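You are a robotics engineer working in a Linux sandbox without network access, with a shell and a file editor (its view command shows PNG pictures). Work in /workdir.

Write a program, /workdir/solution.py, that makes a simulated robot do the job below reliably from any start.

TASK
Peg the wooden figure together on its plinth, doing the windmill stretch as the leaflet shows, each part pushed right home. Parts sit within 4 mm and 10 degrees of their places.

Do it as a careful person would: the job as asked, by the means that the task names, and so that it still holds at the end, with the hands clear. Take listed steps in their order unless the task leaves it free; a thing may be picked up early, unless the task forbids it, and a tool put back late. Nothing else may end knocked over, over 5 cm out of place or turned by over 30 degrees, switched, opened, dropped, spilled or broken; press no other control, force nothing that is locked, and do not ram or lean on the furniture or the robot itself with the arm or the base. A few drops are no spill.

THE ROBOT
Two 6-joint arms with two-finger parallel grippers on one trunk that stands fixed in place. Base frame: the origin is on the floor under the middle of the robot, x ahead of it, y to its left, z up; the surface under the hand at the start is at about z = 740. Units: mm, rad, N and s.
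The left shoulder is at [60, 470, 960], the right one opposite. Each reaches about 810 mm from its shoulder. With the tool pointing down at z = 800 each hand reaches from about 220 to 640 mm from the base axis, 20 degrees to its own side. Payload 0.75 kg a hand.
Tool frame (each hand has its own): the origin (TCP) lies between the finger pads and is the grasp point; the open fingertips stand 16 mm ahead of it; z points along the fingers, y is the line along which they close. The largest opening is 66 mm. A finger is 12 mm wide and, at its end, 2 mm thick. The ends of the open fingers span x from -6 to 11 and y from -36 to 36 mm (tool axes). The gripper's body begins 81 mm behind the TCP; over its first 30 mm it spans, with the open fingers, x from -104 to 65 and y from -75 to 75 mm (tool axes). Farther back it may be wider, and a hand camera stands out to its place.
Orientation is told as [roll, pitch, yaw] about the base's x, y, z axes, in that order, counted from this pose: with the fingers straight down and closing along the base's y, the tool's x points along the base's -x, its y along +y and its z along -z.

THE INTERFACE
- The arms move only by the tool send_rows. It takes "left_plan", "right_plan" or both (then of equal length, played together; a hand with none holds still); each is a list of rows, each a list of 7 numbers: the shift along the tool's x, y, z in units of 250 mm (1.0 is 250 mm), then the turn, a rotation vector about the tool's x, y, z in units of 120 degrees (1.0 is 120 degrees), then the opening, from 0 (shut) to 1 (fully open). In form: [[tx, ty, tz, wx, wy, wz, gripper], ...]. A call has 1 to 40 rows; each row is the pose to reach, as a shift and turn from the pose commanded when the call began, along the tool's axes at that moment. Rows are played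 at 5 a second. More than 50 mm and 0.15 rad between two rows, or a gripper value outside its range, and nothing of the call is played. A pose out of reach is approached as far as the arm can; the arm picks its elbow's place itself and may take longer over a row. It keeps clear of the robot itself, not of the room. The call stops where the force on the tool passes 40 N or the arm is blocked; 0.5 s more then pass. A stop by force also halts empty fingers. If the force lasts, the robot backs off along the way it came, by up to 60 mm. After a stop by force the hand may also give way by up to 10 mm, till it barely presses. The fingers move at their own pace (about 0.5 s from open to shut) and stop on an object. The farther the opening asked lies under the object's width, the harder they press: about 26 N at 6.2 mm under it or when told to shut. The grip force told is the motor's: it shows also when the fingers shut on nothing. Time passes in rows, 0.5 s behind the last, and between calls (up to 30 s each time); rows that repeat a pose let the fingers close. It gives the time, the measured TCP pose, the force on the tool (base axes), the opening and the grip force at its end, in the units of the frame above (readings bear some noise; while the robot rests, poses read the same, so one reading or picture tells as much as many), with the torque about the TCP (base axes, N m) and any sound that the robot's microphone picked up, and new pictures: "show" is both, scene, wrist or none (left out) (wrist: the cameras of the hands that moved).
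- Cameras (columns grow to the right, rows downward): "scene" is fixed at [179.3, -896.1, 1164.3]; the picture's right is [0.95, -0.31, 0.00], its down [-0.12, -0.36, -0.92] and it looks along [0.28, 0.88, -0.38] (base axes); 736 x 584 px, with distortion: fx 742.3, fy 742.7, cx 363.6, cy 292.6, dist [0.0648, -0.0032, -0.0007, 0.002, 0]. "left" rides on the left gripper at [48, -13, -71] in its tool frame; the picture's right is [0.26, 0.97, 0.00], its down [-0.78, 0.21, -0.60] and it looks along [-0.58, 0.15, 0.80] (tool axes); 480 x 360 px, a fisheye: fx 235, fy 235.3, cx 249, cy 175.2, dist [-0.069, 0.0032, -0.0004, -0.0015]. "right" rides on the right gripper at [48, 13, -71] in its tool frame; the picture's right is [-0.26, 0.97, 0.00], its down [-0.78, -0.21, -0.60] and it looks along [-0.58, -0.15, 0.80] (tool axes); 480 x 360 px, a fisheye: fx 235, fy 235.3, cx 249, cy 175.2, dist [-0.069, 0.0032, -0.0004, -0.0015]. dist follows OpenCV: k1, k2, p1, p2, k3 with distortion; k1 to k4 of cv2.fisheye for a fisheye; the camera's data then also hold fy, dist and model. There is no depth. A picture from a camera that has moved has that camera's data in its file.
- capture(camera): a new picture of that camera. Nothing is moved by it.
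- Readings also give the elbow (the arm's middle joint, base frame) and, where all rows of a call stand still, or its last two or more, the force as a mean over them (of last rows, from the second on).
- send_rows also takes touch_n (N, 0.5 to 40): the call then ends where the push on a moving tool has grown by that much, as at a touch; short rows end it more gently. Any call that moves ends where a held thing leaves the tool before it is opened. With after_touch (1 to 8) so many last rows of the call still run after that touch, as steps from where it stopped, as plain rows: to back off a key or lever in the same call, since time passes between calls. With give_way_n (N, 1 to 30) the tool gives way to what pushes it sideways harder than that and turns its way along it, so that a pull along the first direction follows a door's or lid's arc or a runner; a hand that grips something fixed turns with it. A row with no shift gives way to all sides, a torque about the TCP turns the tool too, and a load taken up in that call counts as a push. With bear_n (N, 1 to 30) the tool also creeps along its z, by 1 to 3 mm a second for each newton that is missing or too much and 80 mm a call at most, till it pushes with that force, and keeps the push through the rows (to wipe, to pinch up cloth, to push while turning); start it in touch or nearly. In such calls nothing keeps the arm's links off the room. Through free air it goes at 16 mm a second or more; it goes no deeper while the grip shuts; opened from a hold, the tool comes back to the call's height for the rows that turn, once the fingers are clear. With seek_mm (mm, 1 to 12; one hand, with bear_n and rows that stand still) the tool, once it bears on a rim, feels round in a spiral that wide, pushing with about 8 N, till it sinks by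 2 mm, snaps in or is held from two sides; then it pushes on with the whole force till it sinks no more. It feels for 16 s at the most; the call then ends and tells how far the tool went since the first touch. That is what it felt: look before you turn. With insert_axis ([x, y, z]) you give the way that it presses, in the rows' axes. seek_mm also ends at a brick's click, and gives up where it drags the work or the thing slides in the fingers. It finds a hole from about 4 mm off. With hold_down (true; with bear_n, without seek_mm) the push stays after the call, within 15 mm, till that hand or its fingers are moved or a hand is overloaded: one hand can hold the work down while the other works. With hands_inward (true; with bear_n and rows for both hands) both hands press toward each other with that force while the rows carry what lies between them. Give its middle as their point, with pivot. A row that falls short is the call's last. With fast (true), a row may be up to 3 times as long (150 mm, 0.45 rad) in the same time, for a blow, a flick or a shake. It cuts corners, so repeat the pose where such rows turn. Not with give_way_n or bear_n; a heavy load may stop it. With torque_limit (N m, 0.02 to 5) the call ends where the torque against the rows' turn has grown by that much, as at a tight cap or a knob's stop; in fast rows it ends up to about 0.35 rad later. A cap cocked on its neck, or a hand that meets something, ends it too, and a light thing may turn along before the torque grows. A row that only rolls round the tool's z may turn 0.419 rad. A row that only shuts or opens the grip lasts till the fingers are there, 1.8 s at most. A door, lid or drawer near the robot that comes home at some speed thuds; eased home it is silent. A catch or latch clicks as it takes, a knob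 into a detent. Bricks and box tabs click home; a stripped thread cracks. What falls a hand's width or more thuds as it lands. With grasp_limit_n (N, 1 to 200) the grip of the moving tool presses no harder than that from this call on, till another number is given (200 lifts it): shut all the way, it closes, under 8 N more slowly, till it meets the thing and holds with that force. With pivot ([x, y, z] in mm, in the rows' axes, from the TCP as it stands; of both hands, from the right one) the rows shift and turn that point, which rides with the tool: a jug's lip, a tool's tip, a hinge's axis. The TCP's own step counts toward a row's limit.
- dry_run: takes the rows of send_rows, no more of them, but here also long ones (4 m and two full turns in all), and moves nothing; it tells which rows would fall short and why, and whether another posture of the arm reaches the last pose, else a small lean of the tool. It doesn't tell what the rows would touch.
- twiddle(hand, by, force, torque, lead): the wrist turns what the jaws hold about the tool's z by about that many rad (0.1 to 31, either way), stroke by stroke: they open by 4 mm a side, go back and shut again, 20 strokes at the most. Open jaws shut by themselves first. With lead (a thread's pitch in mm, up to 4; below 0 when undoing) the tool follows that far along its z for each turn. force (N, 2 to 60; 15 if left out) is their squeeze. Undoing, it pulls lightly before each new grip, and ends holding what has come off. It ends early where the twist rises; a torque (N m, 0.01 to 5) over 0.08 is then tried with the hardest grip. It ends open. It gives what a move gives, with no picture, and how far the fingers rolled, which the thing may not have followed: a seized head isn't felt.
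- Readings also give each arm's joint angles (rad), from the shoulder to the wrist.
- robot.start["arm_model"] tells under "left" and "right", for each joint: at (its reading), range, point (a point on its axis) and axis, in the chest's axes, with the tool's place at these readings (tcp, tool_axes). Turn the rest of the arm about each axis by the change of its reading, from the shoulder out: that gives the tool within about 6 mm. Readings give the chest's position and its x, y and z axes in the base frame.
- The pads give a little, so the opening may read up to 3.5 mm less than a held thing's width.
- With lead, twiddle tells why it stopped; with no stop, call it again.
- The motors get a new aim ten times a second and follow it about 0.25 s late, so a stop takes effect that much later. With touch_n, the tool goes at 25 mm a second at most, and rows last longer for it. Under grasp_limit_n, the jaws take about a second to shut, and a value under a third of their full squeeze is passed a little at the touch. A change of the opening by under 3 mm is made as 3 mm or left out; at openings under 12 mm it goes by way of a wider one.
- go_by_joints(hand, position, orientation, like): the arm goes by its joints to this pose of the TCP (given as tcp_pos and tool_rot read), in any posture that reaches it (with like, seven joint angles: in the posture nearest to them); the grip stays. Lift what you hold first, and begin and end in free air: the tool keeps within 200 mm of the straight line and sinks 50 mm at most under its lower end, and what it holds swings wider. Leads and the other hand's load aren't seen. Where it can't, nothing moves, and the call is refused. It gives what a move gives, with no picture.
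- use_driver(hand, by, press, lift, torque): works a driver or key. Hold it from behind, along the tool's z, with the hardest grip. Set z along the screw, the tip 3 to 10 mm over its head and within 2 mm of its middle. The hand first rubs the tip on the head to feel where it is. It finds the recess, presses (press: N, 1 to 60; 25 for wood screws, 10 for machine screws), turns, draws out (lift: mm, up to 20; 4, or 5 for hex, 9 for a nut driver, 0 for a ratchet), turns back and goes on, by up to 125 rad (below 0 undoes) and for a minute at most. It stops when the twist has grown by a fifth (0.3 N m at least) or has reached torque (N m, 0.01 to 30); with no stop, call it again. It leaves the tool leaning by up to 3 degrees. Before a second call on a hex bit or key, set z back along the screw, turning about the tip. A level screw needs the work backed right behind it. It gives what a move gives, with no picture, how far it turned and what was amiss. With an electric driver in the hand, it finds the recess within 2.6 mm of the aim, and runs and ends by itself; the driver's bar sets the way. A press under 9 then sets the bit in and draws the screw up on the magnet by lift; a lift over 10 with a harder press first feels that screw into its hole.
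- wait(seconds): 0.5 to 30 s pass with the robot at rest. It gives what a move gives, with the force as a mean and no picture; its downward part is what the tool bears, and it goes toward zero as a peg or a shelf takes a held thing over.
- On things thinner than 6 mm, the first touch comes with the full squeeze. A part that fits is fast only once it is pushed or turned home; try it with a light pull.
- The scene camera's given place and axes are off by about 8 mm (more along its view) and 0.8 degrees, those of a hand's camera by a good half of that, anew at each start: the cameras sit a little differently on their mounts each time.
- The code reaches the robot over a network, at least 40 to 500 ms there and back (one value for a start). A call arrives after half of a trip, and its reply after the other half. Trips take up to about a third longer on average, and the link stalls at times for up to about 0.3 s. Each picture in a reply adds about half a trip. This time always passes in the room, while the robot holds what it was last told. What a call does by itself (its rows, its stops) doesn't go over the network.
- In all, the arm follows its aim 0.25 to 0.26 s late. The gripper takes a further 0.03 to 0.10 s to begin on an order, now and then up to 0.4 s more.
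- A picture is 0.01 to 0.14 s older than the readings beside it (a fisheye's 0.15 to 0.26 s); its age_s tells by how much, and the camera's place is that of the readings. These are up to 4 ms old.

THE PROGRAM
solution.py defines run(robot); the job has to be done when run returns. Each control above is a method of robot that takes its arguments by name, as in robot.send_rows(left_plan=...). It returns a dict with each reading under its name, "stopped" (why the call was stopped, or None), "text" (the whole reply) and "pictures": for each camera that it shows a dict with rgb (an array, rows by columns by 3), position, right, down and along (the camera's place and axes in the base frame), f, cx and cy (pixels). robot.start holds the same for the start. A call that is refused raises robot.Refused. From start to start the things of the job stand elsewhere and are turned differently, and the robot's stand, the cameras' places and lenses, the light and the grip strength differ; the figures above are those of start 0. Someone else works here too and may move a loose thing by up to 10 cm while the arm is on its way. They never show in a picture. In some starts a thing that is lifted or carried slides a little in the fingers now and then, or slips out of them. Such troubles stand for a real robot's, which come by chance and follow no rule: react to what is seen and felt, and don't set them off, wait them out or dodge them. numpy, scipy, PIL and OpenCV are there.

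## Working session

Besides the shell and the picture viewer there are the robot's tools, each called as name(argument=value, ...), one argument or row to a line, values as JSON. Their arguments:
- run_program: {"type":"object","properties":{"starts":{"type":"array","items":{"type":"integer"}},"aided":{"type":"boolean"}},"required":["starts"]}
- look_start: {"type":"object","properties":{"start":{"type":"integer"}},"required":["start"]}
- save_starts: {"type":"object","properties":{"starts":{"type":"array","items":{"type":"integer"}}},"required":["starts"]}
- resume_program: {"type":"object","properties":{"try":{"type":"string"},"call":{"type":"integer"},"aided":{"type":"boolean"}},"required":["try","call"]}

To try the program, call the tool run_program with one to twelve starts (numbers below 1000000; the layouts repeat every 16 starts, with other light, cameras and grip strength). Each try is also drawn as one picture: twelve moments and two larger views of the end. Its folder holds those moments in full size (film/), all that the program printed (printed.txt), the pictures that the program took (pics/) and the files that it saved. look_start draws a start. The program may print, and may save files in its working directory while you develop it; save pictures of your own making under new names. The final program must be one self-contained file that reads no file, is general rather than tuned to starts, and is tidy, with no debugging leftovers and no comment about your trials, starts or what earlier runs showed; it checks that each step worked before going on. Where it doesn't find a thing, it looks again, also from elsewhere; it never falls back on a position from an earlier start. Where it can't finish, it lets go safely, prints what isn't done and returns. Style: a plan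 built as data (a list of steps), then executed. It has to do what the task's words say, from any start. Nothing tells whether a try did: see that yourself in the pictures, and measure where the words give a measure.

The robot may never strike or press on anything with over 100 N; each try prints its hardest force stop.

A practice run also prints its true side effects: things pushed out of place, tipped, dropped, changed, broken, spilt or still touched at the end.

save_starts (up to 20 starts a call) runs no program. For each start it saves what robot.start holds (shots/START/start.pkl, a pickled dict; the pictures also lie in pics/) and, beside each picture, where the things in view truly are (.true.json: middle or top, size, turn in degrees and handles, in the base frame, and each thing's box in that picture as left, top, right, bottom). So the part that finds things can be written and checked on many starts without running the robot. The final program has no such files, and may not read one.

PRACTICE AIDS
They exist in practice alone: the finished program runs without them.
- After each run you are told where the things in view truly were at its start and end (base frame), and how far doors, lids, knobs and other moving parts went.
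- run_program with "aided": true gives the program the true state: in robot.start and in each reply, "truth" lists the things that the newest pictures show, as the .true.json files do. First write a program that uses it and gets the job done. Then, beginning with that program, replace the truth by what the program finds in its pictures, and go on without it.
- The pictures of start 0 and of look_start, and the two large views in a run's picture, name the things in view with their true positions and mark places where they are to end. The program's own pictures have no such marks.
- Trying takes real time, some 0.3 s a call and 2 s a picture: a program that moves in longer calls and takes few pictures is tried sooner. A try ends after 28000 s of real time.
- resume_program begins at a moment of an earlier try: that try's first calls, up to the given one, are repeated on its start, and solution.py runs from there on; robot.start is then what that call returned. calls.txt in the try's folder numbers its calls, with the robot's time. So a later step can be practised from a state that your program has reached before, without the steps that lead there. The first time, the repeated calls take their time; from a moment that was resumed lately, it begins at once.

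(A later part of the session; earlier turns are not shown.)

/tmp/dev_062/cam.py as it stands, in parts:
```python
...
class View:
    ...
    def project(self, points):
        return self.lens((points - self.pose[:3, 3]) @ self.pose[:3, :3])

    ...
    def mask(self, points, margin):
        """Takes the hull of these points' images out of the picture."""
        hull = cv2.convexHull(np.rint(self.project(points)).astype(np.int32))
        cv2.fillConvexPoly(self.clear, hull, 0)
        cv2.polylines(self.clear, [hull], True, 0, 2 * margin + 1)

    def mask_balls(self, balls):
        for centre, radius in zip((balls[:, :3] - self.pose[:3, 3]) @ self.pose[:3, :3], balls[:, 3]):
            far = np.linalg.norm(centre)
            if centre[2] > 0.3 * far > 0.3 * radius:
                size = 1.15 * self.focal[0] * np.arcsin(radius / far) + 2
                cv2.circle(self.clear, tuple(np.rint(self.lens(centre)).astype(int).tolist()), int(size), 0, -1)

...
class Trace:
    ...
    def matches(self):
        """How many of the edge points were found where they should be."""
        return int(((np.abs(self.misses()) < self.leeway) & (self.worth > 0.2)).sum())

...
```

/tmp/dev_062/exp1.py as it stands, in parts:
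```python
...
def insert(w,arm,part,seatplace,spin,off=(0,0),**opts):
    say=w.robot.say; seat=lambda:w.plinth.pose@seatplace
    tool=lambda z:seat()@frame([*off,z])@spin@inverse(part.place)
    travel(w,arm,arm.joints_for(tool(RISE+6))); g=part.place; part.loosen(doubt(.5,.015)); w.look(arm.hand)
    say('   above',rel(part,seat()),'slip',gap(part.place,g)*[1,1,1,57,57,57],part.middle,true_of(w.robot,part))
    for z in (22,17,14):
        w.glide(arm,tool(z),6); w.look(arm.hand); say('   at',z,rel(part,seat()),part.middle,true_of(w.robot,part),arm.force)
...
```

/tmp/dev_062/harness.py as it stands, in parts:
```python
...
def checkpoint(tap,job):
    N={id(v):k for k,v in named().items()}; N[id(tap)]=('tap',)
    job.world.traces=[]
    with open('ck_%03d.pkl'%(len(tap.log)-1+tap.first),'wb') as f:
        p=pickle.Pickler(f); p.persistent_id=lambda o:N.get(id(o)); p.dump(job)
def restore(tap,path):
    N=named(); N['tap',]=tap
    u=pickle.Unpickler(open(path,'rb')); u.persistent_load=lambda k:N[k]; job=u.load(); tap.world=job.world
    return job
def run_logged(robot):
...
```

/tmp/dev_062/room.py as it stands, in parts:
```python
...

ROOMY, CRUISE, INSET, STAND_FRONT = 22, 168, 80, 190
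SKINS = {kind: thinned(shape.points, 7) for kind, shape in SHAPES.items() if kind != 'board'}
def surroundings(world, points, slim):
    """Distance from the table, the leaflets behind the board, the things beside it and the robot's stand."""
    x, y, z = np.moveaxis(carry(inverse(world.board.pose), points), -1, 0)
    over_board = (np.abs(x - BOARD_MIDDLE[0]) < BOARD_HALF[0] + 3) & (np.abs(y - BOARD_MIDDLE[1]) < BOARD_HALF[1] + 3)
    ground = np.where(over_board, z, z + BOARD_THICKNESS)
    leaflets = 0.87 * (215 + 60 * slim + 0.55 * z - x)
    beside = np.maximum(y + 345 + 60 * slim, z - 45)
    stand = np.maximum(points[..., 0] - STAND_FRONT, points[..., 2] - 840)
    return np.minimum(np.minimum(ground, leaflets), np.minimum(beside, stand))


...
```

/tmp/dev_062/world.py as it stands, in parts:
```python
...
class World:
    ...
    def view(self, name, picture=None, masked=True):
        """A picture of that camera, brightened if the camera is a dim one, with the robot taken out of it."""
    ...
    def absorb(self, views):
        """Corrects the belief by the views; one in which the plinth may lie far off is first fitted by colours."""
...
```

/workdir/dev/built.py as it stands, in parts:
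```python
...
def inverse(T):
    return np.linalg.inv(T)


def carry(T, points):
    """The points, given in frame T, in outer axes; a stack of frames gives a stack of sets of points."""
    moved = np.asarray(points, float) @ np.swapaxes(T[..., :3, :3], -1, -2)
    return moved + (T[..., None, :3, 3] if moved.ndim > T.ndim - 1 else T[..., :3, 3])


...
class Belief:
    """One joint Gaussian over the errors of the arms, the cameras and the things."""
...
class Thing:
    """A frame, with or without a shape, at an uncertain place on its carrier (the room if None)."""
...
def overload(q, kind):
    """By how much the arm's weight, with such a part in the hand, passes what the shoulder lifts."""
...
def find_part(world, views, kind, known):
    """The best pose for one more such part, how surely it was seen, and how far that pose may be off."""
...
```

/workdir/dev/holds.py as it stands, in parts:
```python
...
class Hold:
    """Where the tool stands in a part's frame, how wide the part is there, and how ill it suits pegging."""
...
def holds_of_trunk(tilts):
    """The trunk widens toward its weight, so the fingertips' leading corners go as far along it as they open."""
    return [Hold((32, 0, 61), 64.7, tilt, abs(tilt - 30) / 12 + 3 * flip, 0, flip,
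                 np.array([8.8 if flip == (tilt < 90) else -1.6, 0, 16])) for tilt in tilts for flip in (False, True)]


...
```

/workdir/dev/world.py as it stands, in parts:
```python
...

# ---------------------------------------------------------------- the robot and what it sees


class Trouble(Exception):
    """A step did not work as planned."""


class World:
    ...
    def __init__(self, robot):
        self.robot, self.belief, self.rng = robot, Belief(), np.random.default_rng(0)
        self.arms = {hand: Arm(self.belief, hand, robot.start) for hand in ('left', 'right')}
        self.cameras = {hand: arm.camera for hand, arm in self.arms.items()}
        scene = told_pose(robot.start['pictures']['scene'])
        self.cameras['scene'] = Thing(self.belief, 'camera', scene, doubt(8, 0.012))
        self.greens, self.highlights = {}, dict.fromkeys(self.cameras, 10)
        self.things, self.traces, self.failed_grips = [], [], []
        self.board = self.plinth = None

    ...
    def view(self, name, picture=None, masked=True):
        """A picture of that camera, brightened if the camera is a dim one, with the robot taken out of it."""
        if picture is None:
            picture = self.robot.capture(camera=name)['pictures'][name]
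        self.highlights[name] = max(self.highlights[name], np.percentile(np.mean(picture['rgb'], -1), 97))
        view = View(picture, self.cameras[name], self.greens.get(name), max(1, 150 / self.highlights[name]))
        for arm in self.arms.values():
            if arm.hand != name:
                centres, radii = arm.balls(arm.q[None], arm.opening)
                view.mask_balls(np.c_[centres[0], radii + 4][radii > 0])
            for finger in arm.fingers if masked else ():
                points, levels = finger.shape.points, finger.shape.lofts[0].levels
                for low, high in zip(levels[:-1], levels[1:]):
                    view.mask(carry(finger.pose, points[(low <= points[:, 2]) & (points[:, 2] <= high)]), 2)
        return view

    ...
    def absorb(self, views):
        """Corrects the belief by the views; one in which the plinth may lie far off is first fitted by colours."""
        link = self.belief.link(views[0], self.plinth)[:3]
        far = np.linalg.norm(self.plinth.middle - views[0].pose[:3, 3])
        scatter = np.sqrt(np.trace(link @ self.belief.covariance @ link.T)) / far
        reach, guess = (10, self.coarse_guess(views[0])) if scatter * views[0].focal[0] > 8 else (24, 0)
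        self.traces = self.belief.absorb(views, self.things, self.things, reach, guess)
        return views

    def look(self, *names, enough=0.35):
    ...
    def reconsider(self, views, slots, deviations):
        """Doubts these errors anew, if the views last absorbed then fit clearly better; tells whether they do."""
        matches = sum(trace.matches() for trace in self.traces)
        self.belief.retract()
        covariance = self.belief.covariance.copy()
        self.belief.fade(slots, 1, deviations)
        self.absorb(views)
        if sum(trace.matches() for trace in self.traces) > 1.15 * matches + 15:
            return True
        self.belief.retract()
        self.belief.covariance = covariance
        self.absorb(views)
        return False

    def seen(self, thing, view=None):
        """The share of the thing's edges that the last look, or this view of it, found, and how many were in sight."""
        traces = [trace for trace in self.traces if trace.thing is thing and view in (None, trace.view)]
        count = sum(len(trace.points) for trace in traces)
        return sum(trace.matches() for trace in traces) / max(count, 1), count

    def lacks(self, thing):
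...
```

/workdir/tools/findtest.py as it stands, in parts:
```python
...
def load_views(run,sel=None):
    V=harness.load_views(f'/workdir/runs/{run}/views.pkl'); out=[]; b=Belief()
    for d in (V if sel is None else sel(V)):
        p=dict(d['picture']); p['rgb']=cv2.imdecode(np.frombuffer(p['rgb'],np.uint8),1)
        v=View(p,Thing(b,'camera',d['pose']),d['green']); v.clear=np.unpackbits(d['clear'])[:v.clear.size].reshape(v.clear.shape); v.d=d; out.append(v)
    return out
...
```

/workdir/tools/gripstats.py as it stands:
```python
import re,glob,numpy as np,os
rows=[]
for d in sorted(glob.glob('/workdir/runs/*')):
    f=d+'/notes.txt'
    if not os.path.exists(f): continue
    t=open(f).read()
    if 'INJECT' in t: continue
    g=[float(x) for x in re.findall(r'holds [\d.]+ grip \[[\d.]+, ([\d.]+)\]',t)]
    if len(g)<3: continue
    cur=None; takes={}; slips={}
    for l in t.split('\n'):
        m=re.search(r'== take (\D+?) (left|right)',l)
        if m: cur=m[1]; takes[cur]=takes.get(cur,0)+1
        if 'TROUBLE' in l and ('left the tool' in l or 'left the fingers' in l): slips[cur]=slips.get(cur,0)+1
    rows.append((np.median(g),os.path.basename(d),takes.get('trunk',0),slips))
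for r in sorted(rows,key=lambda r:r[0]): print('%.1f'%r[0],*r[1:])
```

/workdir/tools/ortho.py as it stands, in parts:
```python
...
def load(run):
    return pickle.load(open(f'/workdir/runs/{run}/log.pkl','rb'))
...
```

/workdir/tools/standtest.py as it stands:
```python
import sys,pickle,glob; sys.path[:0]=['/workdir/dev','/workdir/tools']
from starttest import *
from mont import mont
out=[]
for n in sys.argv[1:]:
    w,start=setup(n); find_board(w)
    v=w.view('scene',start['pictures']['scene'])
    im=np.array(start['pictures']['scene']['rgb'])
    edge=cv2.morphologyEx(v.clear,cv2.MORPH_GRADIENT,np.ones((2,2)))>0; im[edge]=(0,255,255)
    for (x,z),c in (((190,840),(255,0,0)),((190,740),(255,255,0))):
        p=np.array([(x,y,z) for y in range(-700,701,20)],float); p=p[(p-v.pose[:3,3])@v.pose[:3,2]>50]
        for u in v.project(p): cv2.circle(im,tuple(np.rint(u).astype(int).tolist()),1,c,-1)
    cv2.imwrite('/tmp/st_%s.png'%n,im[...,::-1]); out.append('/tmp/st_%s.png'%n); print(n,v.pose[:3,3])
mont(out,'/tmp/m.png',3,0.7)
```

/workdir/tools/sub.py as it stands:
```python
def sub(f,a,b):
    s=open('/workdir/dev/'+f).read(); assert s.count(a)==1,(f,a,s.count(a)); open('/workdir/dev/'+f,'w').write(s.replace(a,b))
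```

```bash
cd /workdir && python3 tools/gripstats.py | awk '{split($2,a,"start"); if(!(a[2] in s)){s[a[2]]=1; printf "%s:%s ", a[2], $1}}'; echo; python3 tools/trunks.py 047 | cut -c1-110
```

```text
1073:20.9 63:21.8 223:21.9 222:21.9 217:22.1 36:23.0 32:24.7 137:24.9 147:24.9 220:25.0 1056:25.9 75:26.8 58:26.9 54:27.0 62:27.0 72:27.1 2024:27.1 91:28.2 49:28.6 39:28.9 151:28.9 78:29.0 139:29.1 145:29.1 2028:29.1 79:29.1 57:29.9 148:30.0 159:30.0 67:30.2 142:30.9 195:30.9 207:31.1 38:31.2 1068:31.9 176:31.9 140:32.0 146:32.0 181:32.0 187:32.2 18:32.6 128:32.8 129:32.8 152:32.8 77:32.8 40:32.9 34:32.9 59:32.9 68:32.9 134:32.9 135:32.9 2017:32.9 180:32.9 184:32.9 191:32.9 204:32.9 33:33.0 186:33.0 201:33.0 51:33.0 65:33.0 131:33.0 133:33.0 150:33.0 163:33.0 2041:33.0 178:33.0 183:33.0 193:33.0 198:33.0 60:33.0 190:33.0 37:33.1 157:33.1 2019:33.1 213:33.1 154:33.2 53:33.2 
3_start1056 414 l 35 [289 F26 op 64.9 64.9 64.9 swing [0] [0, 0, 0] calls 18 []
3_start1056 450 r 35 seat F26 op 64.9 64.9 64.9 swing [0] [0, 0, 0, 1] calls 26 []
3_start1068 588 l 15 [332 F31 op 65.1 65.1 65.1 swing [0] [0, 0, 1] calls 18 []
3_start1068 625 r 55 seat F32 op 64.8 64.8 64.8 swing [0] [0, 0, 0, 0] calls 24 []
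3_start1073 423 l 55 [385 F21 op 64.8 64.8 64.8 swing [2] [2, 2, 2] calls 17 []
3_start1073 458 r 55 seat F21 op 65.2 65.0 65.0 swing [0] [0, 0, 0, -2] calls 38 []
53_start163 601 l 55 [378 F33 op 64.2 64.2 64.2 swing [0] [0, 0, 0] calls 19 []
53_start163 638 r 55 seat F33 op 64.9 64.5 64.5 swing [0] [1, 1, 1, 1] calls 27 []
3_start2017 427 l 55 [383 F33 op 65.0 66.1 66.1 swing [4] [] calls 12 [' the left arm stopped: stopped in row 
3_start2017 452 l 70 any F33 op 7.4 7.4 7.4 swing [-33] [-34, -34, -34, -34] calls 26 [' the trunk is not wher
3_start2017 505 l 55 [383 F33 op 64.3 63.7 63.7 swing [0] [-3, -7, -7, -7] calls 19 []
3_start2017 543 r 55 seat F34 op 64.8 63.4 63.4 swing [0] [1, 2, 2, 2] calls 39 []
3_start2019 585 l 55 [378 F33 op 64.3 64.1 64.1 swing [0] [0, 0, 0] calls 18 []
3_start2019 621 r 55 seat F33 op 64.6 64.4 64.4 swing [0] [0, 0, 0, 0] calls 34 []
3_start2024 430 r 55 seat F27 op 64.4 64.4 64.4 swing [1] [1, 1, 1, 1] calls 29 []
3_start2028 645 l 15 [331 F29 op 64.8 64.8 64.8 swing [0] [0, 0, 0] calls 18 []
3_start2028 684 r 55 seat F29 op 64.6 64.6 64.6 swing [0] [0, 0, 0, 0] calls 25 []
3_start2041 602 l 25 [336 F32 op 64.3 64.3 64.2 swing [0] [0, 0, 0] calls 18 []
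3_start2041 639 r 55 seat F33 op 64.6 64.6 63.0 swing [-1] [-1, -1, -1, 0] calls 28 []
54_start176 455 l 35 [286 F32 op 65.0 65.0 65.0 swing [0] [0, 0, 0] calls 17 []
54_start176 490 r 35 seat F32 op 65.2 65.2 65.2 swing [0] [0, 0, 0, 2] calls 22 []
54_start178 451 r 55 seat F33 op 64.2 64.2 64.2 swing [0] [1, 1, 1, 0] calls 27 []
54_start180 502 l 55 [328 F33 op 64.6 64.6 64.6 swing [1] [1, 1, 1] calls 17 []
54_start180 537 r 45 seat F33 op 64.3 64.3 64.3 swing [0] [0, 0, 0, 0] calls 26 []
54_start181 547 l 25 seat F32 op 65.0 66.0 66.0 swing [-1] [] calls 16 [' the left arm stopped: stopped in row
54_start181 574 l 50 any F32 op 7.3 7.3 7.3 swing [-31] [-32, -19, -19, -21] calls 31 [' the left arm stopped:
54_start181 627 l 35 seat F32 op 64.5 64.5 64.5 swing [0] [0, 0, 0, 1] calls 26 []
54_start183 545 l 35 [340 F33 op 64.7 64.7 64.7 swing [0] [0, 0, 0] calls 17 []
54_start183 580 r 55 seat F33 op 64.8 64.8 64.8 swing [0] [0, 0, 0, 0] calls 24 []
54_start184 447 r 55 seat F33 op 64.1 64.0 64.0 swing [2] [2, 2, 2, 2] calls 23 []
54_start186 474 l 35 [343 F33 op 64.8 64.8 64.8 swing [0] [0, 0, 0] calls 17 []
54_start186 509 r 55 seat F32 op 64.8 64.8 64.8 swing [0] [0, 0, 0, 0] calls 29 []
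54_start187 478 r 55 seat F32 op 64.8 64.4 64.4 swing [6] [6, 6, 6, 5] calls 22 []
54_start190 416 l 15 [354 F33 op 64.9 24.0 66.0 swing [0] [] calls 13 [' the left arm stopped: stopped in row 
54_start190 440 l 25 [354 F33 op 64.8 64.8 64.8 swing [-1] [0, 0, 0] calls 19 []
54_start190 477 r 45 seat F33 op 64.8 64.8 64.8 swing [-1] [-1, -1, -1, -1] calls 24 []
54_start191 511 l 55 [328 F33 op 64.8 63.7 63.7 swing [0] [2, 2, 2] calls 15 []
54_start191 544 r 35 seat F33 op 64.8 64.8 64.8 swing [-1] [0, 0, 0, 0] calls 23 []
56_start191 604 l 55 [339 F33 op 64.8 64.4 64.4 swing [1] [1, 1, 1] calls 17 []
56_start191 639 r 55 seat F33 op 64.4 62.6 62.6 swing [-1] [4, 4, 4, 4] calls 25 []
56_start193 523 l 55 [380 F33 op 64.6 64.6 64.6 swing [0] [1, 1, 1] calls 19 []
56_start193 560 r 55 seat F33 op 64.4 64.4 64.4 swing [0] [0, 0, 0, 0] calls 26 []
56_start195 505 l 55 [377 F30 op 64.6 64.6 64.6 swing [0] [0, 0, 1] calls 18 []
56_start195 541 r 55 seat F31 op 64.8 64.8 64.8 swing [0] [1, 1, 1, 1] calls 22 []
56_start198 494 l 55 [385 F33 op 64.5 64.5 64.5 swing [1] [1, 1, 1, 1] calls 20 []
56_start198 533 r 55 seat F33 op 65.1 65.1 65.1 swing [-1] [-1, 0, 0, 0] calls 23 []
56_start201 491 l 25 [336 F33 op 64.6 64.6 64.6 swing [0] [0, 0, 0] calls 17 []
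56_start201 532 r 55 seat F33 op 64.6 64.6 64.6 swing [0] [0, 0, 0, 0] calls 26 []
56_start204 628 l 15 [333 F34 op 64.9 63.5 63.5 swing [1] [3, 4, 4] calls 18 []
56_start204 666 r 55 seat F34 op 64.4 63.7 63.7 swing [0] [2, 2, 2, 2] calls 22 []
56_start207 572 l 55 [336 F31 op 64.5 64.5 64.5 swing [1] [1, 1, 1, 1] calls 20 []
56_start207 610 r 55 seat F31 op 64.7 64.7 64.7 swing [1] [1, 1, 1, 1] calls 42 []
56_start223 584 l 55 [341 F22 op 64.8 64.8 64.8 swing [0] [0, 0, 0] calls 18 []
56_start223 627 r 55 seat F22 op 64.8 23.9 65.7 swing [0] [] calls 19 [' the right arm stopped: stopped in row
56_start223 658 l 50 any F22 op 7.4 23.9 23.9 swing [0] [] calls 10 [' the left arm stopped: stopped in row 27
56_start223 678 l 45 [341 F22 op 65.0 65.0 65.0 swing [0] [0, 0, 0] calls 17 []
56_start223 715 r 55 seat F22 op 64.8 23.9 65.7 swing [0] [] calls 19 [' the right arm stopped: stopped in row
56_start223 746 l 140 any F22 op 63.8 63.8 29.4 swing [-2] [-2, -2, -3, -3] calls 43 [' the left arm stopped: 
56_start223 809 l 55 [341 F22 op 64.8 65.9 65.9 swing [0] [] calls 12 [' the left arm stopped: stopped in row 
56_start223 832 l 90 any F22 op 7.4 7.4 7.4 swing [-55] [-55, -40, -40, -40] calls 25 []
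56_start223 882 l 45 [330 F22 op 64.4 65.9 65.9 swing [1] [] calls 12 [' the left arm stopped: stopped in row 
56_start223 905 l 150 any F22 op 64.2 64.2 64.2 swing [0] [-1, -1, -1] calls 18 [' the trunk is not where it s
56_start223 955 l 35 [341 F22 op 65.4 64.0 23.9 swing [1] [4, 26, 27, 36] calls 28 [' the left arm cannot reac
56_start223 998 l 130 any F22 op 63.1 30.8 29.1 swing [-20] [-20, -20, -21, -21] calls 190 [' the left arm sto
57_start223 627 r 55 seat F22 op 64.8 64.4 64.4 swing [] [0, 0, 0] calls 7 []
58_start223 627 r 55 any F22 op 64.8 64.8 64.8 swing [] [0] calls 20 []
58_start223 665 r 45 any F22 op 64.8 64.8 64.6 swing [] [0] calls 20 []
58_start223 705 l 55 any F22 op 64.8 64.8 64.8 swing [] [0] calls 20 []
58_start223 747 l 45 any F22 op 64.8 64.8 64.8 swing [] [0] calls 20 []
58_start223 784 l 35 any F22 op 65.2 65.2 65.2 swing [] [0] calls 20 []
58_start223 821 l 25 any F22 op 64.8 64.8 64.4 swing [] [0] calls 20 []
58_start223 860 r 55 any F22 op 65.0 64.8 65.0 swing [] [0] calls 20 []
58_start223 902 r 45 any F22 op 64.8 64.8 64.8 swing [] [0] calls 20 []
58_start223 939 l 55 any F22 op 65.0 65.0 65.0 swing [] [0] calls 20 []
58_start223 979 l 35 any F22 op 64.8 64.8 64.8 swing [] [0] calls 20 []
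60_start223 627 l 45 any F22 op 64.8 64.8 64.6 swing [] [0] calls 51 []
60_start223 695 l 45 any F22 op 64.6 64.6 64.0 swing [] [0] calls 39 []
60_start223 751 l 45 any F22 op 65.2 65.2 62.1 swing [] [0] calls 39 []
60_start223 807 left 45 no grasp [' the fingers missed the trunk']
60_start223 823 l 35 any F22 op 65.2 65.2 65.0 swing [] [0] calls 39 []
60_start223 879 r 55 any F21 op 65.0 65.0 64.6 swing [] [0] calls 39 []
61_start223 627 l 45 any F22 op 64.8 64.8 64.6 swing [] [0] calls 31 [' the left arm stopped: stopped in row 8
3_start1073 454 l 55 [385 F21 op 65.3 65.3 65.3 swing [1] [1, 1, 1] calls 17 []
3_start1073 488 r 55 seat F21 op 64.4 64.4 64.4 swing [0] [0, 0, 1, 1] calls 24 []
63_start213 640 l 35 seat F33 op 64.7 64.7 64.7 swing [0] [0, 0, 0, 0] calls 22 []
63_start217 721 l 25 [336 F22 op 64.8 64.8 64.8 swing [0] [0, 0, 0] calls 16 []
63_start217 754 r 55 seat F23 op 64.9 66.0 66.0 swing [0] [] calls 23 [' the right arm stopped: stopped in row
63_start217 789 r 45 seat F22 op 64.9 64.9 64.1 swing [0] [-7, -8, -8, -8] calls 26 [' the right arm stopped: 
63_start217 844 r 25 seat F22 op 64.9 64.9 64.9 swing [0] [-1, -1, -1] calls 26 []
63_start220 881 l 15 [331 F24 op 64.2 64.2 64.2 swing [-1] [0, 0, 0] calls 18 []
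63_start220 917 r 55 seat F25 op 64.5 64.5 64.5 swing [0] [0, 0, 0, 0] calls 27 []
63_start222 681 l 15 [355 F21 op 64.8 64.8 64.8 swing [0] [1, 1, 1] calls 18 []
63_start222 717 r 45 seat F23 op 64.8 65.1 65.1 swing [1] [0, 1, 1, 1] calls 22 []
63_start223 521 l 55 [350 F22 op 65.2 65.2 65.2 swing [3] [3, 3, 3] calls 17 []
63_start223 556 r 45 seat F20 op 65.5 61.9 61.6 swing [0] [4, 4, 4] calls 20 [' the trunk is not to be seen in
63_start223 604 right 25 no grasp [' the trunk is not where it should be']
63_start223 612 r 160 any F21 op 65.4 64.2 64.2 swing [-2] [-2, -2, -2] calls 17 [' the trunk is not where it 
63_start223 652 r 35 seat F22 op 65.0 65.0 65.0 swing [0] [0, 0, 0, 2] calls 21 []
063_start36 481 l 55 [329 F23 op 64.7 64.7 64.7 swing [1] [1, 1, 1] calls 17 []
063_start36 515 r 45 seat F23 op 64.1 63.3 63.3 swing [0] [0, 20, 20, 26] calls 28 []
063_start63 467 l 55 [342 F22 op 65.1 63.3 63.3 swing [1] [4, 4, 4, 4] calls 18 []
063_start63 504 r 55 seat F22 op 64.8 64.8 64.8 swing [0] [0, 0, 0, 0] calls 35 []
```

```bash
cd /workdir && python3 - <<'E'
import sys,pickle; sys.path[:0]=['/workdir/dev']
from harness import *
np.set_printoptions(precision=2)
L=pickle.load(open('runs/063_start217/log.pkl','rb'))
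for n in range(809,822):
    k,a,r=L[n]
    if k=='send_rows':
        q=np.delete(r['right_joint angles'],2)
        print(n,len(a['right_plan']),r['right_tcp_pos'],q,r['right_wrist_force'],r['right_gripper_width'],'ov %.2f'%overload(q,'trunk'),r['stopped'])
        if n==814: print(np.array(a['right_plan'])[:8,:6]*[250,250,250,120,120,120])
E
```

```text
809 3 [427.8, 17.5, 815.2] [ 0.95  1.06  0.64 -0.08  1.32 -2.79] [-0.8, -0.1, -2.9] 64.9 ov 1.04 None
810 5 [429.2, 16.2, 823.5] [ 0.95  1.06  0.61 -0.08  1.36 -2.8 ] [-3.9, -6.3, -4.0] 64.9 ov 1.05 None
811 4 [428.3, 18.5, 829.5] [ 0.95  1.06  0.59 -0.08  1.38 -2.8 ] [-1.3, -2.9, -3.2] 64.9 ov 1.06 None
812 10 [426.9, 18.1, 842.9] [ 0.95  1.07  0.54 -0.09  1.44 -2.8 ] [-3.5, -5.5, -3.5] 64.9 ov 1.07 None
814 27 [421.4, 28.6, 813.9] [ 1.02  1.03  0.73 -0.24  1.22 -2.77] [-4.0, -6.2, -2.6] 64.9 ov 0.98 stopped in row 5 (right hand): the arm was blocked; the commanded pose is now the measured one
[[   8.72   -4.61  -20.41   -1.26    4.99   -1.16]
 [  15.54   -9.93  -35.39   -2.55    9.46   -2.91]
 [  21.42  -15.85  -51.39   -3.67   13.94   -4.89]
 [  26.24  -22.45  -68.3    -4.62   18.43   -7.08]
 [  29.84  -29.8   -86.01   -5.37   22.9    -9.5 ]
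 [  32.08  -37.94 -104.36   -5.94   27.35  -12.12]
 [  32.82  -46.88 -123.21   -6.31   31.76  -14.95]
 [  31.9   -56.6  -142.38   -6.48   36.12  -17.97]]
815 2 [421.4, 28.5, 814.0] [ 1.02  1.03  0.73 -0.24  1.23 -2.77] [-4.4, -6.7, -3.7] 64.9 ov 0.98 None
816 3 [422.4, 29.5, 817.8] [ 1.02  1.03  0.71 -0.24  1.24 -2.78] [-4.5, -6.2, -4.2] 64.9 ov 1.00 None
817 3 [421.8, 29.0, 821.6] [ 1.02  1.03  0.7  -0.24  1.26 -2.78] [-4.4, -7.0, -2.7] 64.9 ov 1.01 None
818 4 [421.8, 28.6, 825.7] [ 1.02  1.03  0.68 -0.24  1.28 -2.79] [-3.3, -5.5, -2.2] 64.9 ov 1.01 None
819 12 [421.2, 28.4, 842.6] [ 1.02  1.04  0.62 -0.23  1.35 -2.8 ] [-3.3, -6.8, -3.2] 64.9 ov 1.03 None
820 40 [473.1, -224.9, 1050.9] [ 0.85  0.48  1.16 -0.87  1.7  -0.83] [3.6, 3.9, -3.2] 64.1 ov 0.00 None
821 21 [492.2, -267.6, 839.6] [ 0.43  0.77  1.16  0.03  1.5  -0.  ] [-3.7, -1.3, -2.7] 64.1 ov 0.00 None
```

```bash
cd /workdir && grep -n "traces" dev/*.py | grep -v -E "built|belief|exp1" ; grep -n "traces" tools/*.py | cut -c1-120 | head; python3 - <<'E'
import sys; sys.path.insert(0,'tools'); sys.path.insert(0,'dev')
from sub import sub
sub('holds.py',"Hold((32, 0, 61), 64.7","Hold((32, 0, 64), 64.7")
sub('world.py',"self.things, self.traces, self.failed_grips = [], [], []","self.things, self.tallies, self.failed_grips = [], [], []")
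sub('world.py',"""        self.traces = self.belief.absorb(views, self.things, self.things, reach, guess)
""","""        traces = self.belief.absorb(views, self.things, self.things, reach, guess)
        self.tallies = [(trace.thing, trace.view, trace.matches(), len(trace.points)) for trace in traces]
""")
sub('world.py',"        matches = sum(trace.matches() for trace in self.traces)\n","        before = sum(found for _, _, found, _ in self.tallies)\n")
sub('world.py',"if sum(trace.matches() for trace in self.traces) > 1.15 * matches + 15:","if sum(found for _, _, found, _ in self.tallies) > 1.15 * before + 15:")
sub('world.py',"""        traces = [trace for trace in self.traces if trace.thing is thing and view in (None, trace.view)]
        count = sum(len(trace.points) for trace in traces)
        return sum(trace.matches() for trace in traces) / max(count, 1), count
""","""        tallies = [numbers for what, where, *numbers in self.tallies if what is thing and view in (None, where)]
        found, count = np.sum([(0, 0), *tallies], 0)
        return found / max(count, 1), count
""")
sub('world.py',"""        for arm in self.arms.values():
            if arm.hand != name:
""","""        if name == 'scene':
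            local = carry(inverse(view.pose), STAND)
            view.mask(STAND[np.abs(local[:, :2]).max(1) < 1.2 * local[:, 2]], 2)
            view.mask_balls(np.array([(*arm.shoulder[:2], STAND_TOP, 85) for arm in self.arms.values()]))
        for arm in self.arms.values():
            if arm.hand != name:
""")
sub('world.py',"""# ---------------------------------------------------------------- the robot and what it sees

""","""# ---------------------------------------------------------------- the robot and what it sees

STAND_FRONT, STAND_TOP = 190, 840
STAND = np.mgrid[-110:STAND_FRONT + 1:30, -640:641:20, STAND_TOP - 100:STAND_TOP + 1:100].reshape(3, -1).T

""")
sub('room.py',"ROOMY, CRUISE, INSET, STAND_FRONT = 22, 168, 80, 190","ROOMY, CRUISE, INSET = 22, 168, 80")
sub('room.py',"points[..., 2] - 840)","points[..., 2] - STAND_TOP)")
sub('cam.py','''        hull = cv2.convexHull(np.rint(self.project(points)).astype(np.int32))
        cv2.fillConvexPoly(self.clear, hull, 0)
        cv2.polylines(self.clear, [hull], True, 0, 2 * margin + 1)
''','''        if len(points):
            hull = cv2.convexHull(np.rint(self.project(points)).astype(np.int32))
            cv2.fillConvexPoly(self.clear, hull, 0)
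            cv2.polylines(self.clear, [hull], True, 0, 2 * margin + 1)
''')
sub('harness.py',"job.world.traces=[]","job.world.tallies=[]")
sub('harness.py',"tap.world=job.world\n","tap.world=job.world; job.world.tallies=[]\n")
E
python3 tools/build.py && python3 tools/standtest.py 2002 1010 2068 7 2049 1044 2066 1026 2075 0 2001 2020
```

```text
dev/find.py:153:    return part.pose, sum(trace.matches() for trace in traces) / (sum(len(trace.points) for trace in traces) + 15)
dev/harness.py:33:def overlay(view,traces,s=2):
dev/harness.py:36:    for t in traces:
dev/harness.py:117:    job.world.traces=[]
dev/tap.py:21:def overlay(view,traces,s=2):
dev/tap.py:24:    for t in traces:
dev/world.py:20:        self.things, self.traces, self.failed_grips = [], [], []
dev/world.py:104:        matches = sum(trace.matches() for trace in self.traces)
dev/world.py:109:        if sum(trace.matches() for trace in self.traces) > 1.15 * matches + 15:
dev/world.py:118:        traces = [trace for trace in self.traces if trace.thing is thing and view in (None, trace.view)]
dev/world.py:119:        count = sum(len(trace.points) for trace in traces)
dev/world.py:120:        return sum(trace.matches() for trace in traces) / max(count, 1), count
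tools/boardtest.py:24:    if 'ov' in sys.argv: cv2.imwrite(f'/tmp/b_{n}_scene.png',overlay(last[0][0],w.traces,1)[...,::
tools/regtest.py:30:            if 'ov' in sys.argv: cv2.imwrite('/tmp/reg_%s_%d.png'%(d[-2:],n),overlay(v,w.traces,2 if
2604 lines
2002 [-238.   240.7 1110.3]
1010 [-214.5  289.8 1075.6]
2068 [-203.5  489.4 1119. ]
7 [ -375.1 -1161.5  1471.1]
2049 [-130.7  357.9 1077. ]
1044 [-273.7  371.8 1203.8]
2066 [-474.7  555.6 1231.8]
1026 [ -11.2  466.4 1123. ]
2075 [ -222.5 -1118.7  1243.9]
0 [ 179.4 -897.4 1161.9]
2001 [   21.2 -1487.5  1118.3]
2020 [ -37.2 -832.4 1262.5]
```

View /tmp/m.png

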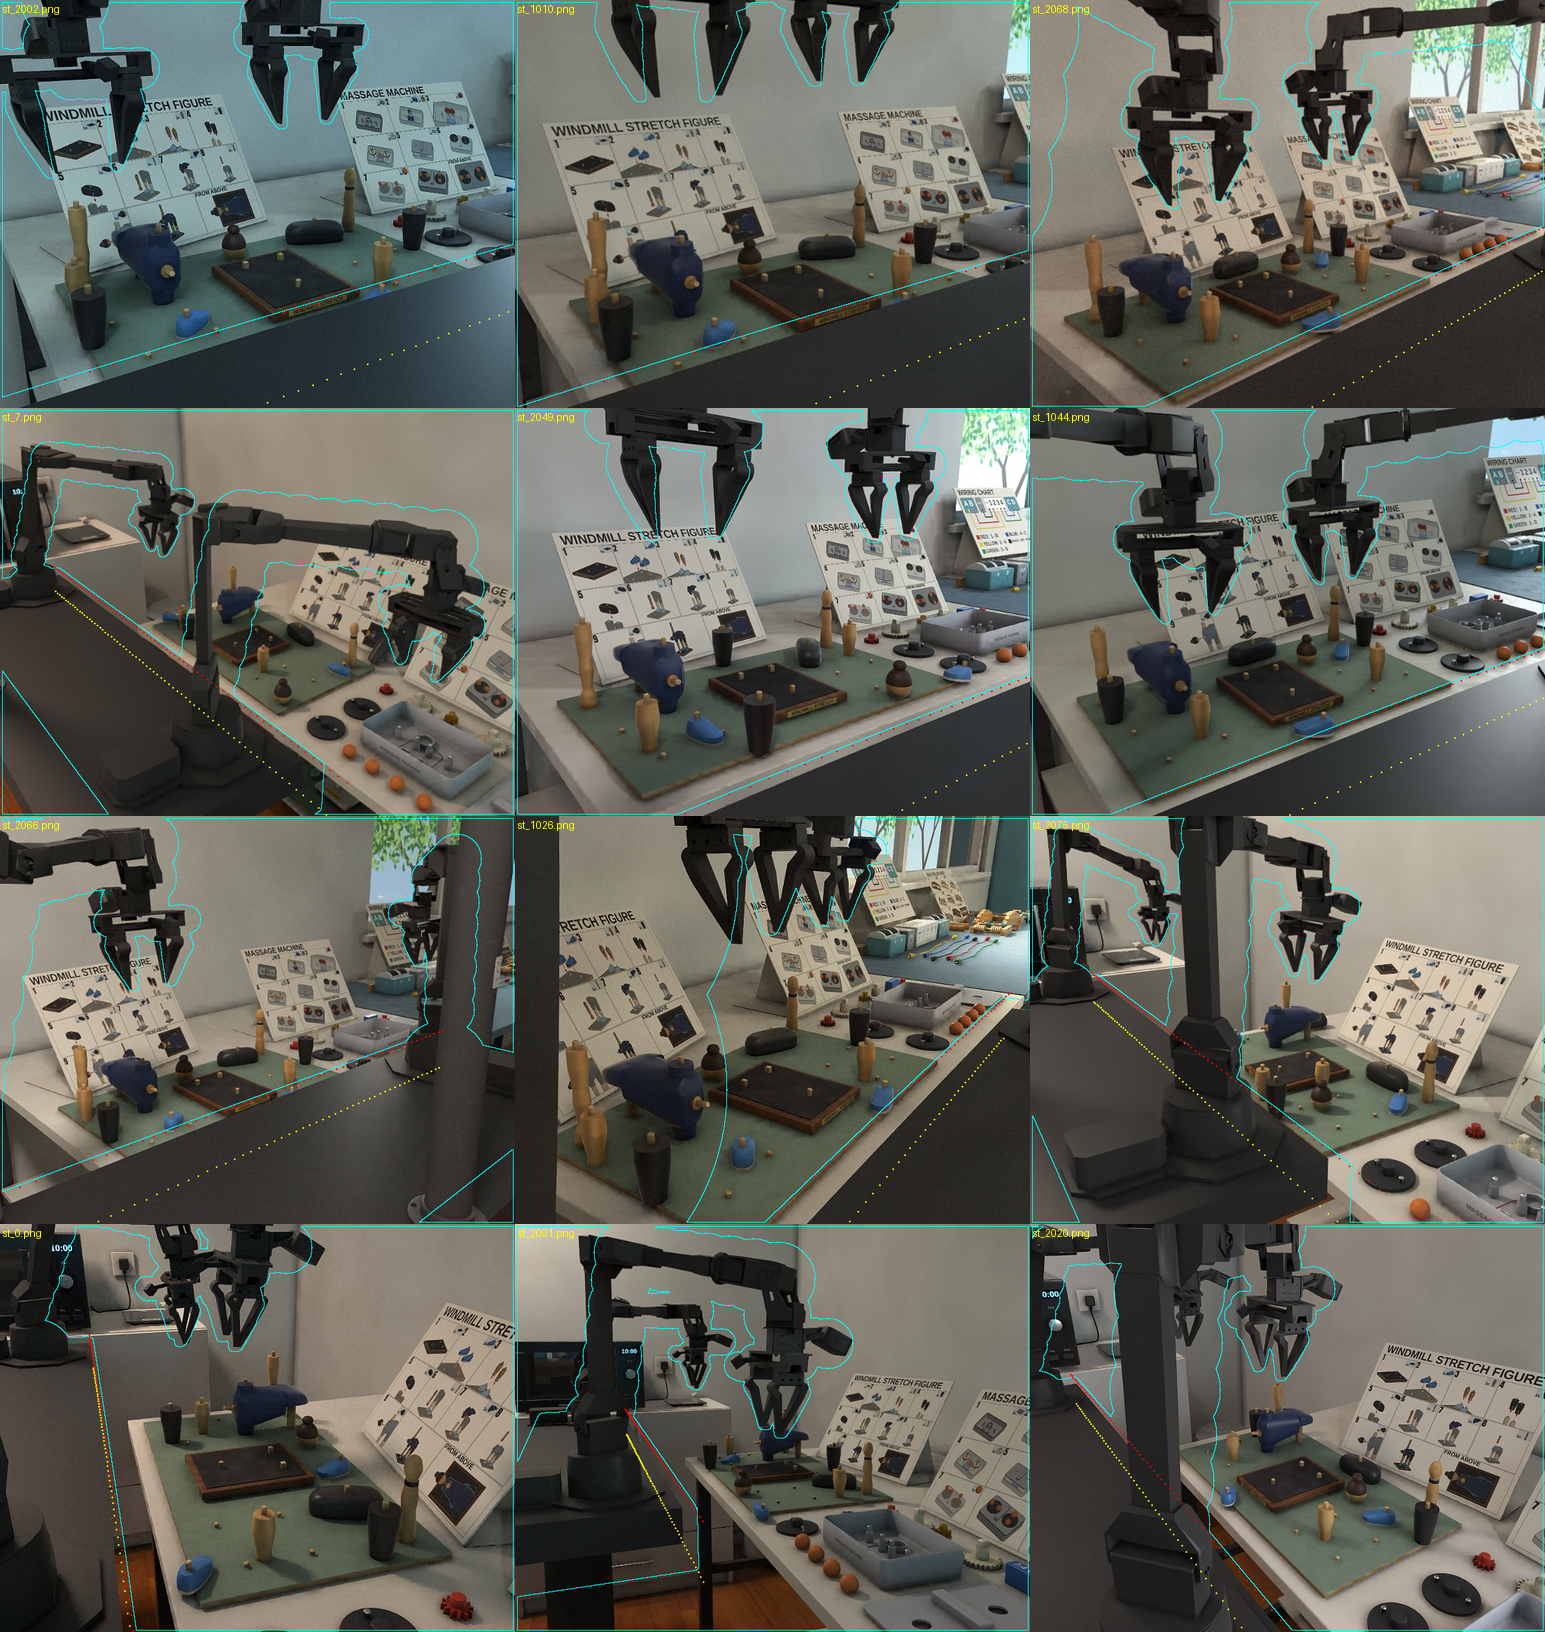

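```bash
cd /workdir && python3 - <<'E'
import sys; sys.path.insert(0,'tools'); sys.path.insert(0,'dev')
from sub import sub
sub('world.py',"""            view.mask_balls(np.array([(*arm.shoulder[:2], STAND_TOP, 85) for arm in self.arms.values()]))
""","")
sub('world.py',"""STAND = np.mgrid[-110:STAND_FRONT + 1:30, -640:641:20, STAND_TOP - 100:STAND_TOP + 1:100].reshape(3, -1).T
""","""STAND = (STAND_FRONT - 8, 0, STAND_TOP - 7) - np.mgrid[0:301:30, -640:641:20, 0:101:100].reshape(3, -1).T
""")
E
python3 tools/build.py && python3 tools/standtest.py 2002 1010 2077 2066 2075 2020 >/dev/null; cat tools/findtest.py; python3 tools/starttest.py > /tmp/st_new.txt 2>&1; awk '{print $1,$3,$5,$6,$7,$8,$9,$10}' /tmp/st_new.txt | sort -k3 -n | head -12; wc -l /tmp/st_new.txt; grep -c -E "moves|not" /tmp/st_new.txt
```

```text
2603 lines
import sys; sys.path[:0]=['/workdir/dev','/workdir/tools']
from harness import *
from summ import truth
import glob,ortho
import harness
def load_views(run,sel=None):
    V=harness.load_views(f'/workdir/runs/{run}/views.pkl'); out=[]; b=Belief()
    for d in (V if sel is None else sel(V)):
        p=dict(d['picture']); p['rgb']=cv2.imdecode(np.frombuffer(p['rgb'],np.uint8),1)
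        v=View(p,Thing(b,'camera',d['pose']),d['green']); v.clear=np.unpackbits(d['clear'])[:v.clear.size].reshape(v.clear.shape); v.d=d; out.append(v)
    return out
ORDER=['trunk','hip block','pegged arm','wristband arm','thigh','thigh','shin','shin','head','shoe','shoe']
if __name__=='__main__':
  for run in sys.argv[1:]:
    s=int(run.split('start')[1]); T=truth(s%16)
    views=load_views(run,lambda V:[d for d in V if len(d['things'])==2][3:])
    class W: pass
    w=W(); w.rng=np.random.default_rng(0); b=Belief(); w.board,w.plinth=w.things=[Thing(b,k,P) for k,P in views[-1].d['things'][:2]]
    o=[np.array(t['centre'])-[140,265,72] for t in T if t['name']=='pegged arm'][0]; t0=time.time(); out=[]
    for kind in ORDER:
        sure,pose,dev=find_part(w,views,kind,w.things); part=Thing(b,kind,pose); w.things.append(part)
        P=frame(o)@inverse(w.board.pose)@pose; mid=carry(P,part.shape.centre if kind!='trunk' else [38,0,58.5])
        t=min([t for t in T if KIND.get(t['name'])==kind],key=lambda t:np.linalg.norm(t['centre']-mid))
        yaw=(np.degrees(np.arctan2(P[1,0],P[0,0]))-t['yaw']-90+90)%180-90 if kind=='hip block' else (np.degrees(np.arctan2(P[1,0],P[0,0]))-t['yaw']-90+180)%360-180
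        out.append('%s %.2f d%.0f%s%s'%(kind[:5],sure,np.linalg.norm(mid-t['centre']),'' if kind in ROUND else ' y%.0f'%yaw,'' if dev is STANDING and not t['tilt'] else ' T%.0f/%d'%(np.degrees(np.arccos(P[2,2])),t['tilt'])))
    print(run,'%.0fs'%(time.time()-t0),' | '.join(out))
    print('    extra:',' '.join('%s %.2f'%(k[:5],find_part(w,views,k,w.things)[0]) for k in ('thigh','shin','head','shoe','hip block')),flush=True)
2028 0.63 0.41 [-8. 10.] yaw 1 [(array([
2057 0.61 0.43 [4. 3.] yaw -0 [(array([
7 0.62 0.44 [ 1. -1.] yaw 0
1070 0.63 0.45 [8. 1.] yaw 1 [(array([
1022 0.59 0.46 [ 1. -4.] yaw 0
1004 0.65 0.48 [ 3. -3.] yaw -0
1006 0.60 0.49 [ -3. -20.] yaw -1
2076 0.60 0.50 [ 8. -8.] yaw -0
9 0.56 0.50 [15. 5.] yaw 1 [(array([
1063 0.66 0.51 [6. 0.] yaw 1 [(array([334.,
14 0.69 0.51 [ 7. -11.] yaw 0
12 0.37 0.52 [-19. 5.] yaw 1 [(array([
177 /tmp/st_new.txt
2
```

View /tmp/m.png

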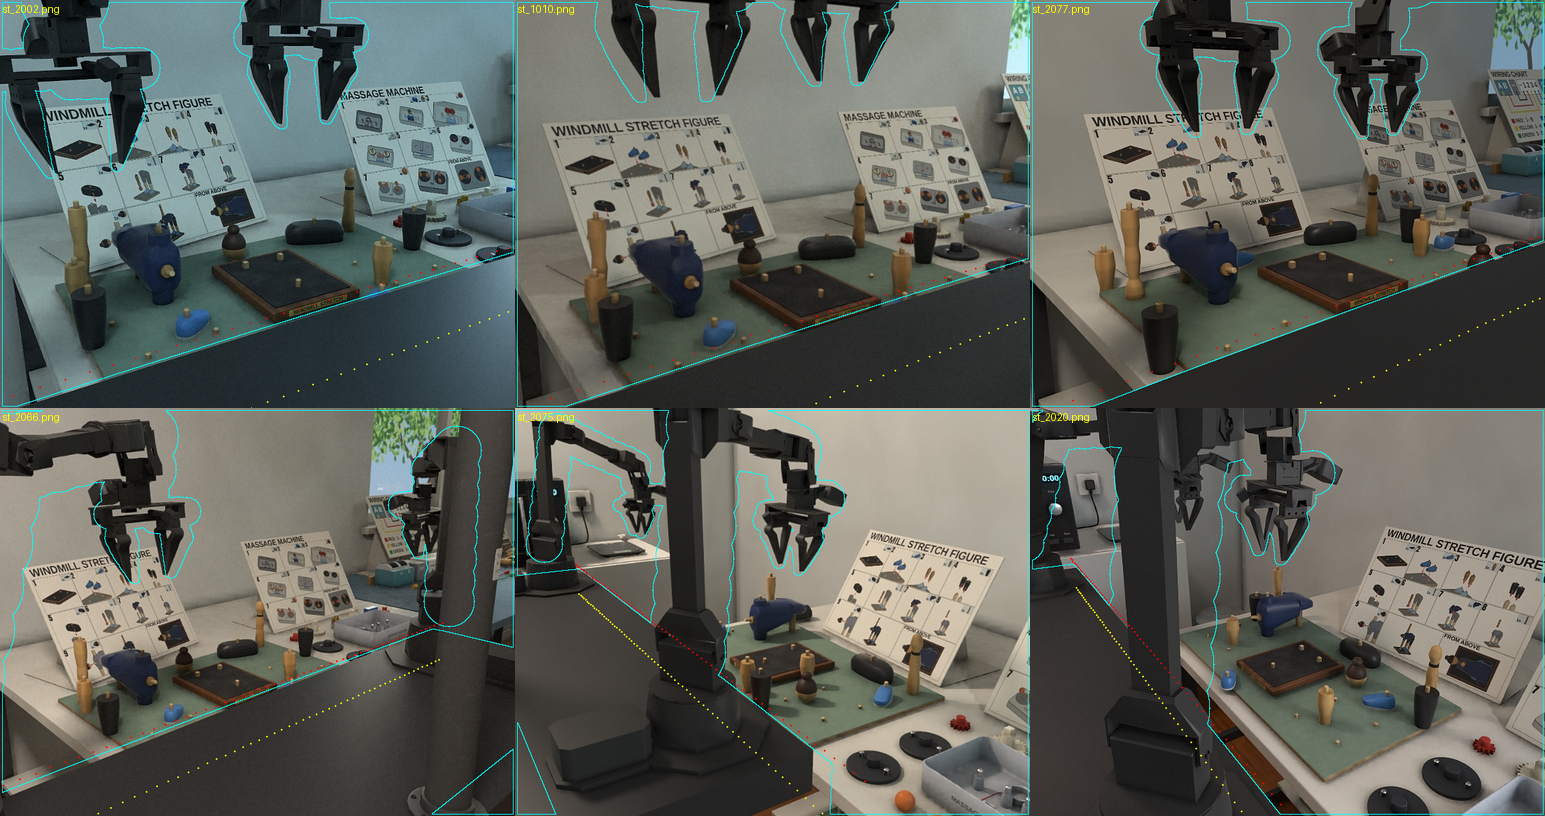

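```bash
cd /workdir && grep -E "moves|not" /tmp/st_new.txt; cat > /tmp/t.py <<'E'
import sys; sys.path[:0]=['/workdir/dev','/workdir/tools']
from findtest import *
V=load_views('063_start210',lambda V:[d for d in V if d['call'] in (104,106,108,111,114) or d['call']<=18 and d['call']>2])
class W: pass
def test(views,label,drop=True):
    w=W(); w.rng=np.random.default_rng(0); b=Belief(); w.things=[Thing(b,k,P) for k,P in V[-1].d['things']]; w.board,w.plinth=w.things[:2]
    sure,pose,dev=find_part(w,views,'shoe',w.things); print(label,'%.2f'%sure,carry(pose,SHAPES['shoe'].centre))
late=[v for v in V if v.d['call']>100]; early=[v for v in V if v.d['call']<100]
for m in (0,1):
    if m:
        for v in V:
            if not v.fisheye:
                local=carry(inverse(v.pose),STAND); v.mask(STAND[np.abs(local[:,:2]).max(1)<1.2*local[:,2]],2)
    for n in (2,3,4,5): test(late[:n],'mask%d n%d'%(m,n))
    test(early,'early')
test(late[1:3],'hand only')
E
python3 /tmp/t.py
```

```text
2024 moves 0.39233473079980435 [ 436. -200.]
2041 moves 0.09974823035363552 [ 220. -260.]
mask0 n2 0.47 [716.7 164.4 767.7]
mask0 n3 0.45 [ 713.6 -402.7  755.7]
mask0 n4 0.46 [636.5 168.7 762.2]
mask0 n5 0.48 [605.9 156.5 757.1]
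early 0.97 [363.5 -13.1 765.9]
mask1 n2 0.43 [ 620.8 -113.7  772.9]
mask1 n3 1.21 [ 283.5 -247.9  765.7]
mask1 n4 1.11 [ 283.5 -247.9  765.8]
mask1 n5 1.05 [ 283.4 -248.3  765.8]
early 0.97 [363.4 -13.1 765.9]
hand only 1.15 [ 283.6 -248.   765.8]
```

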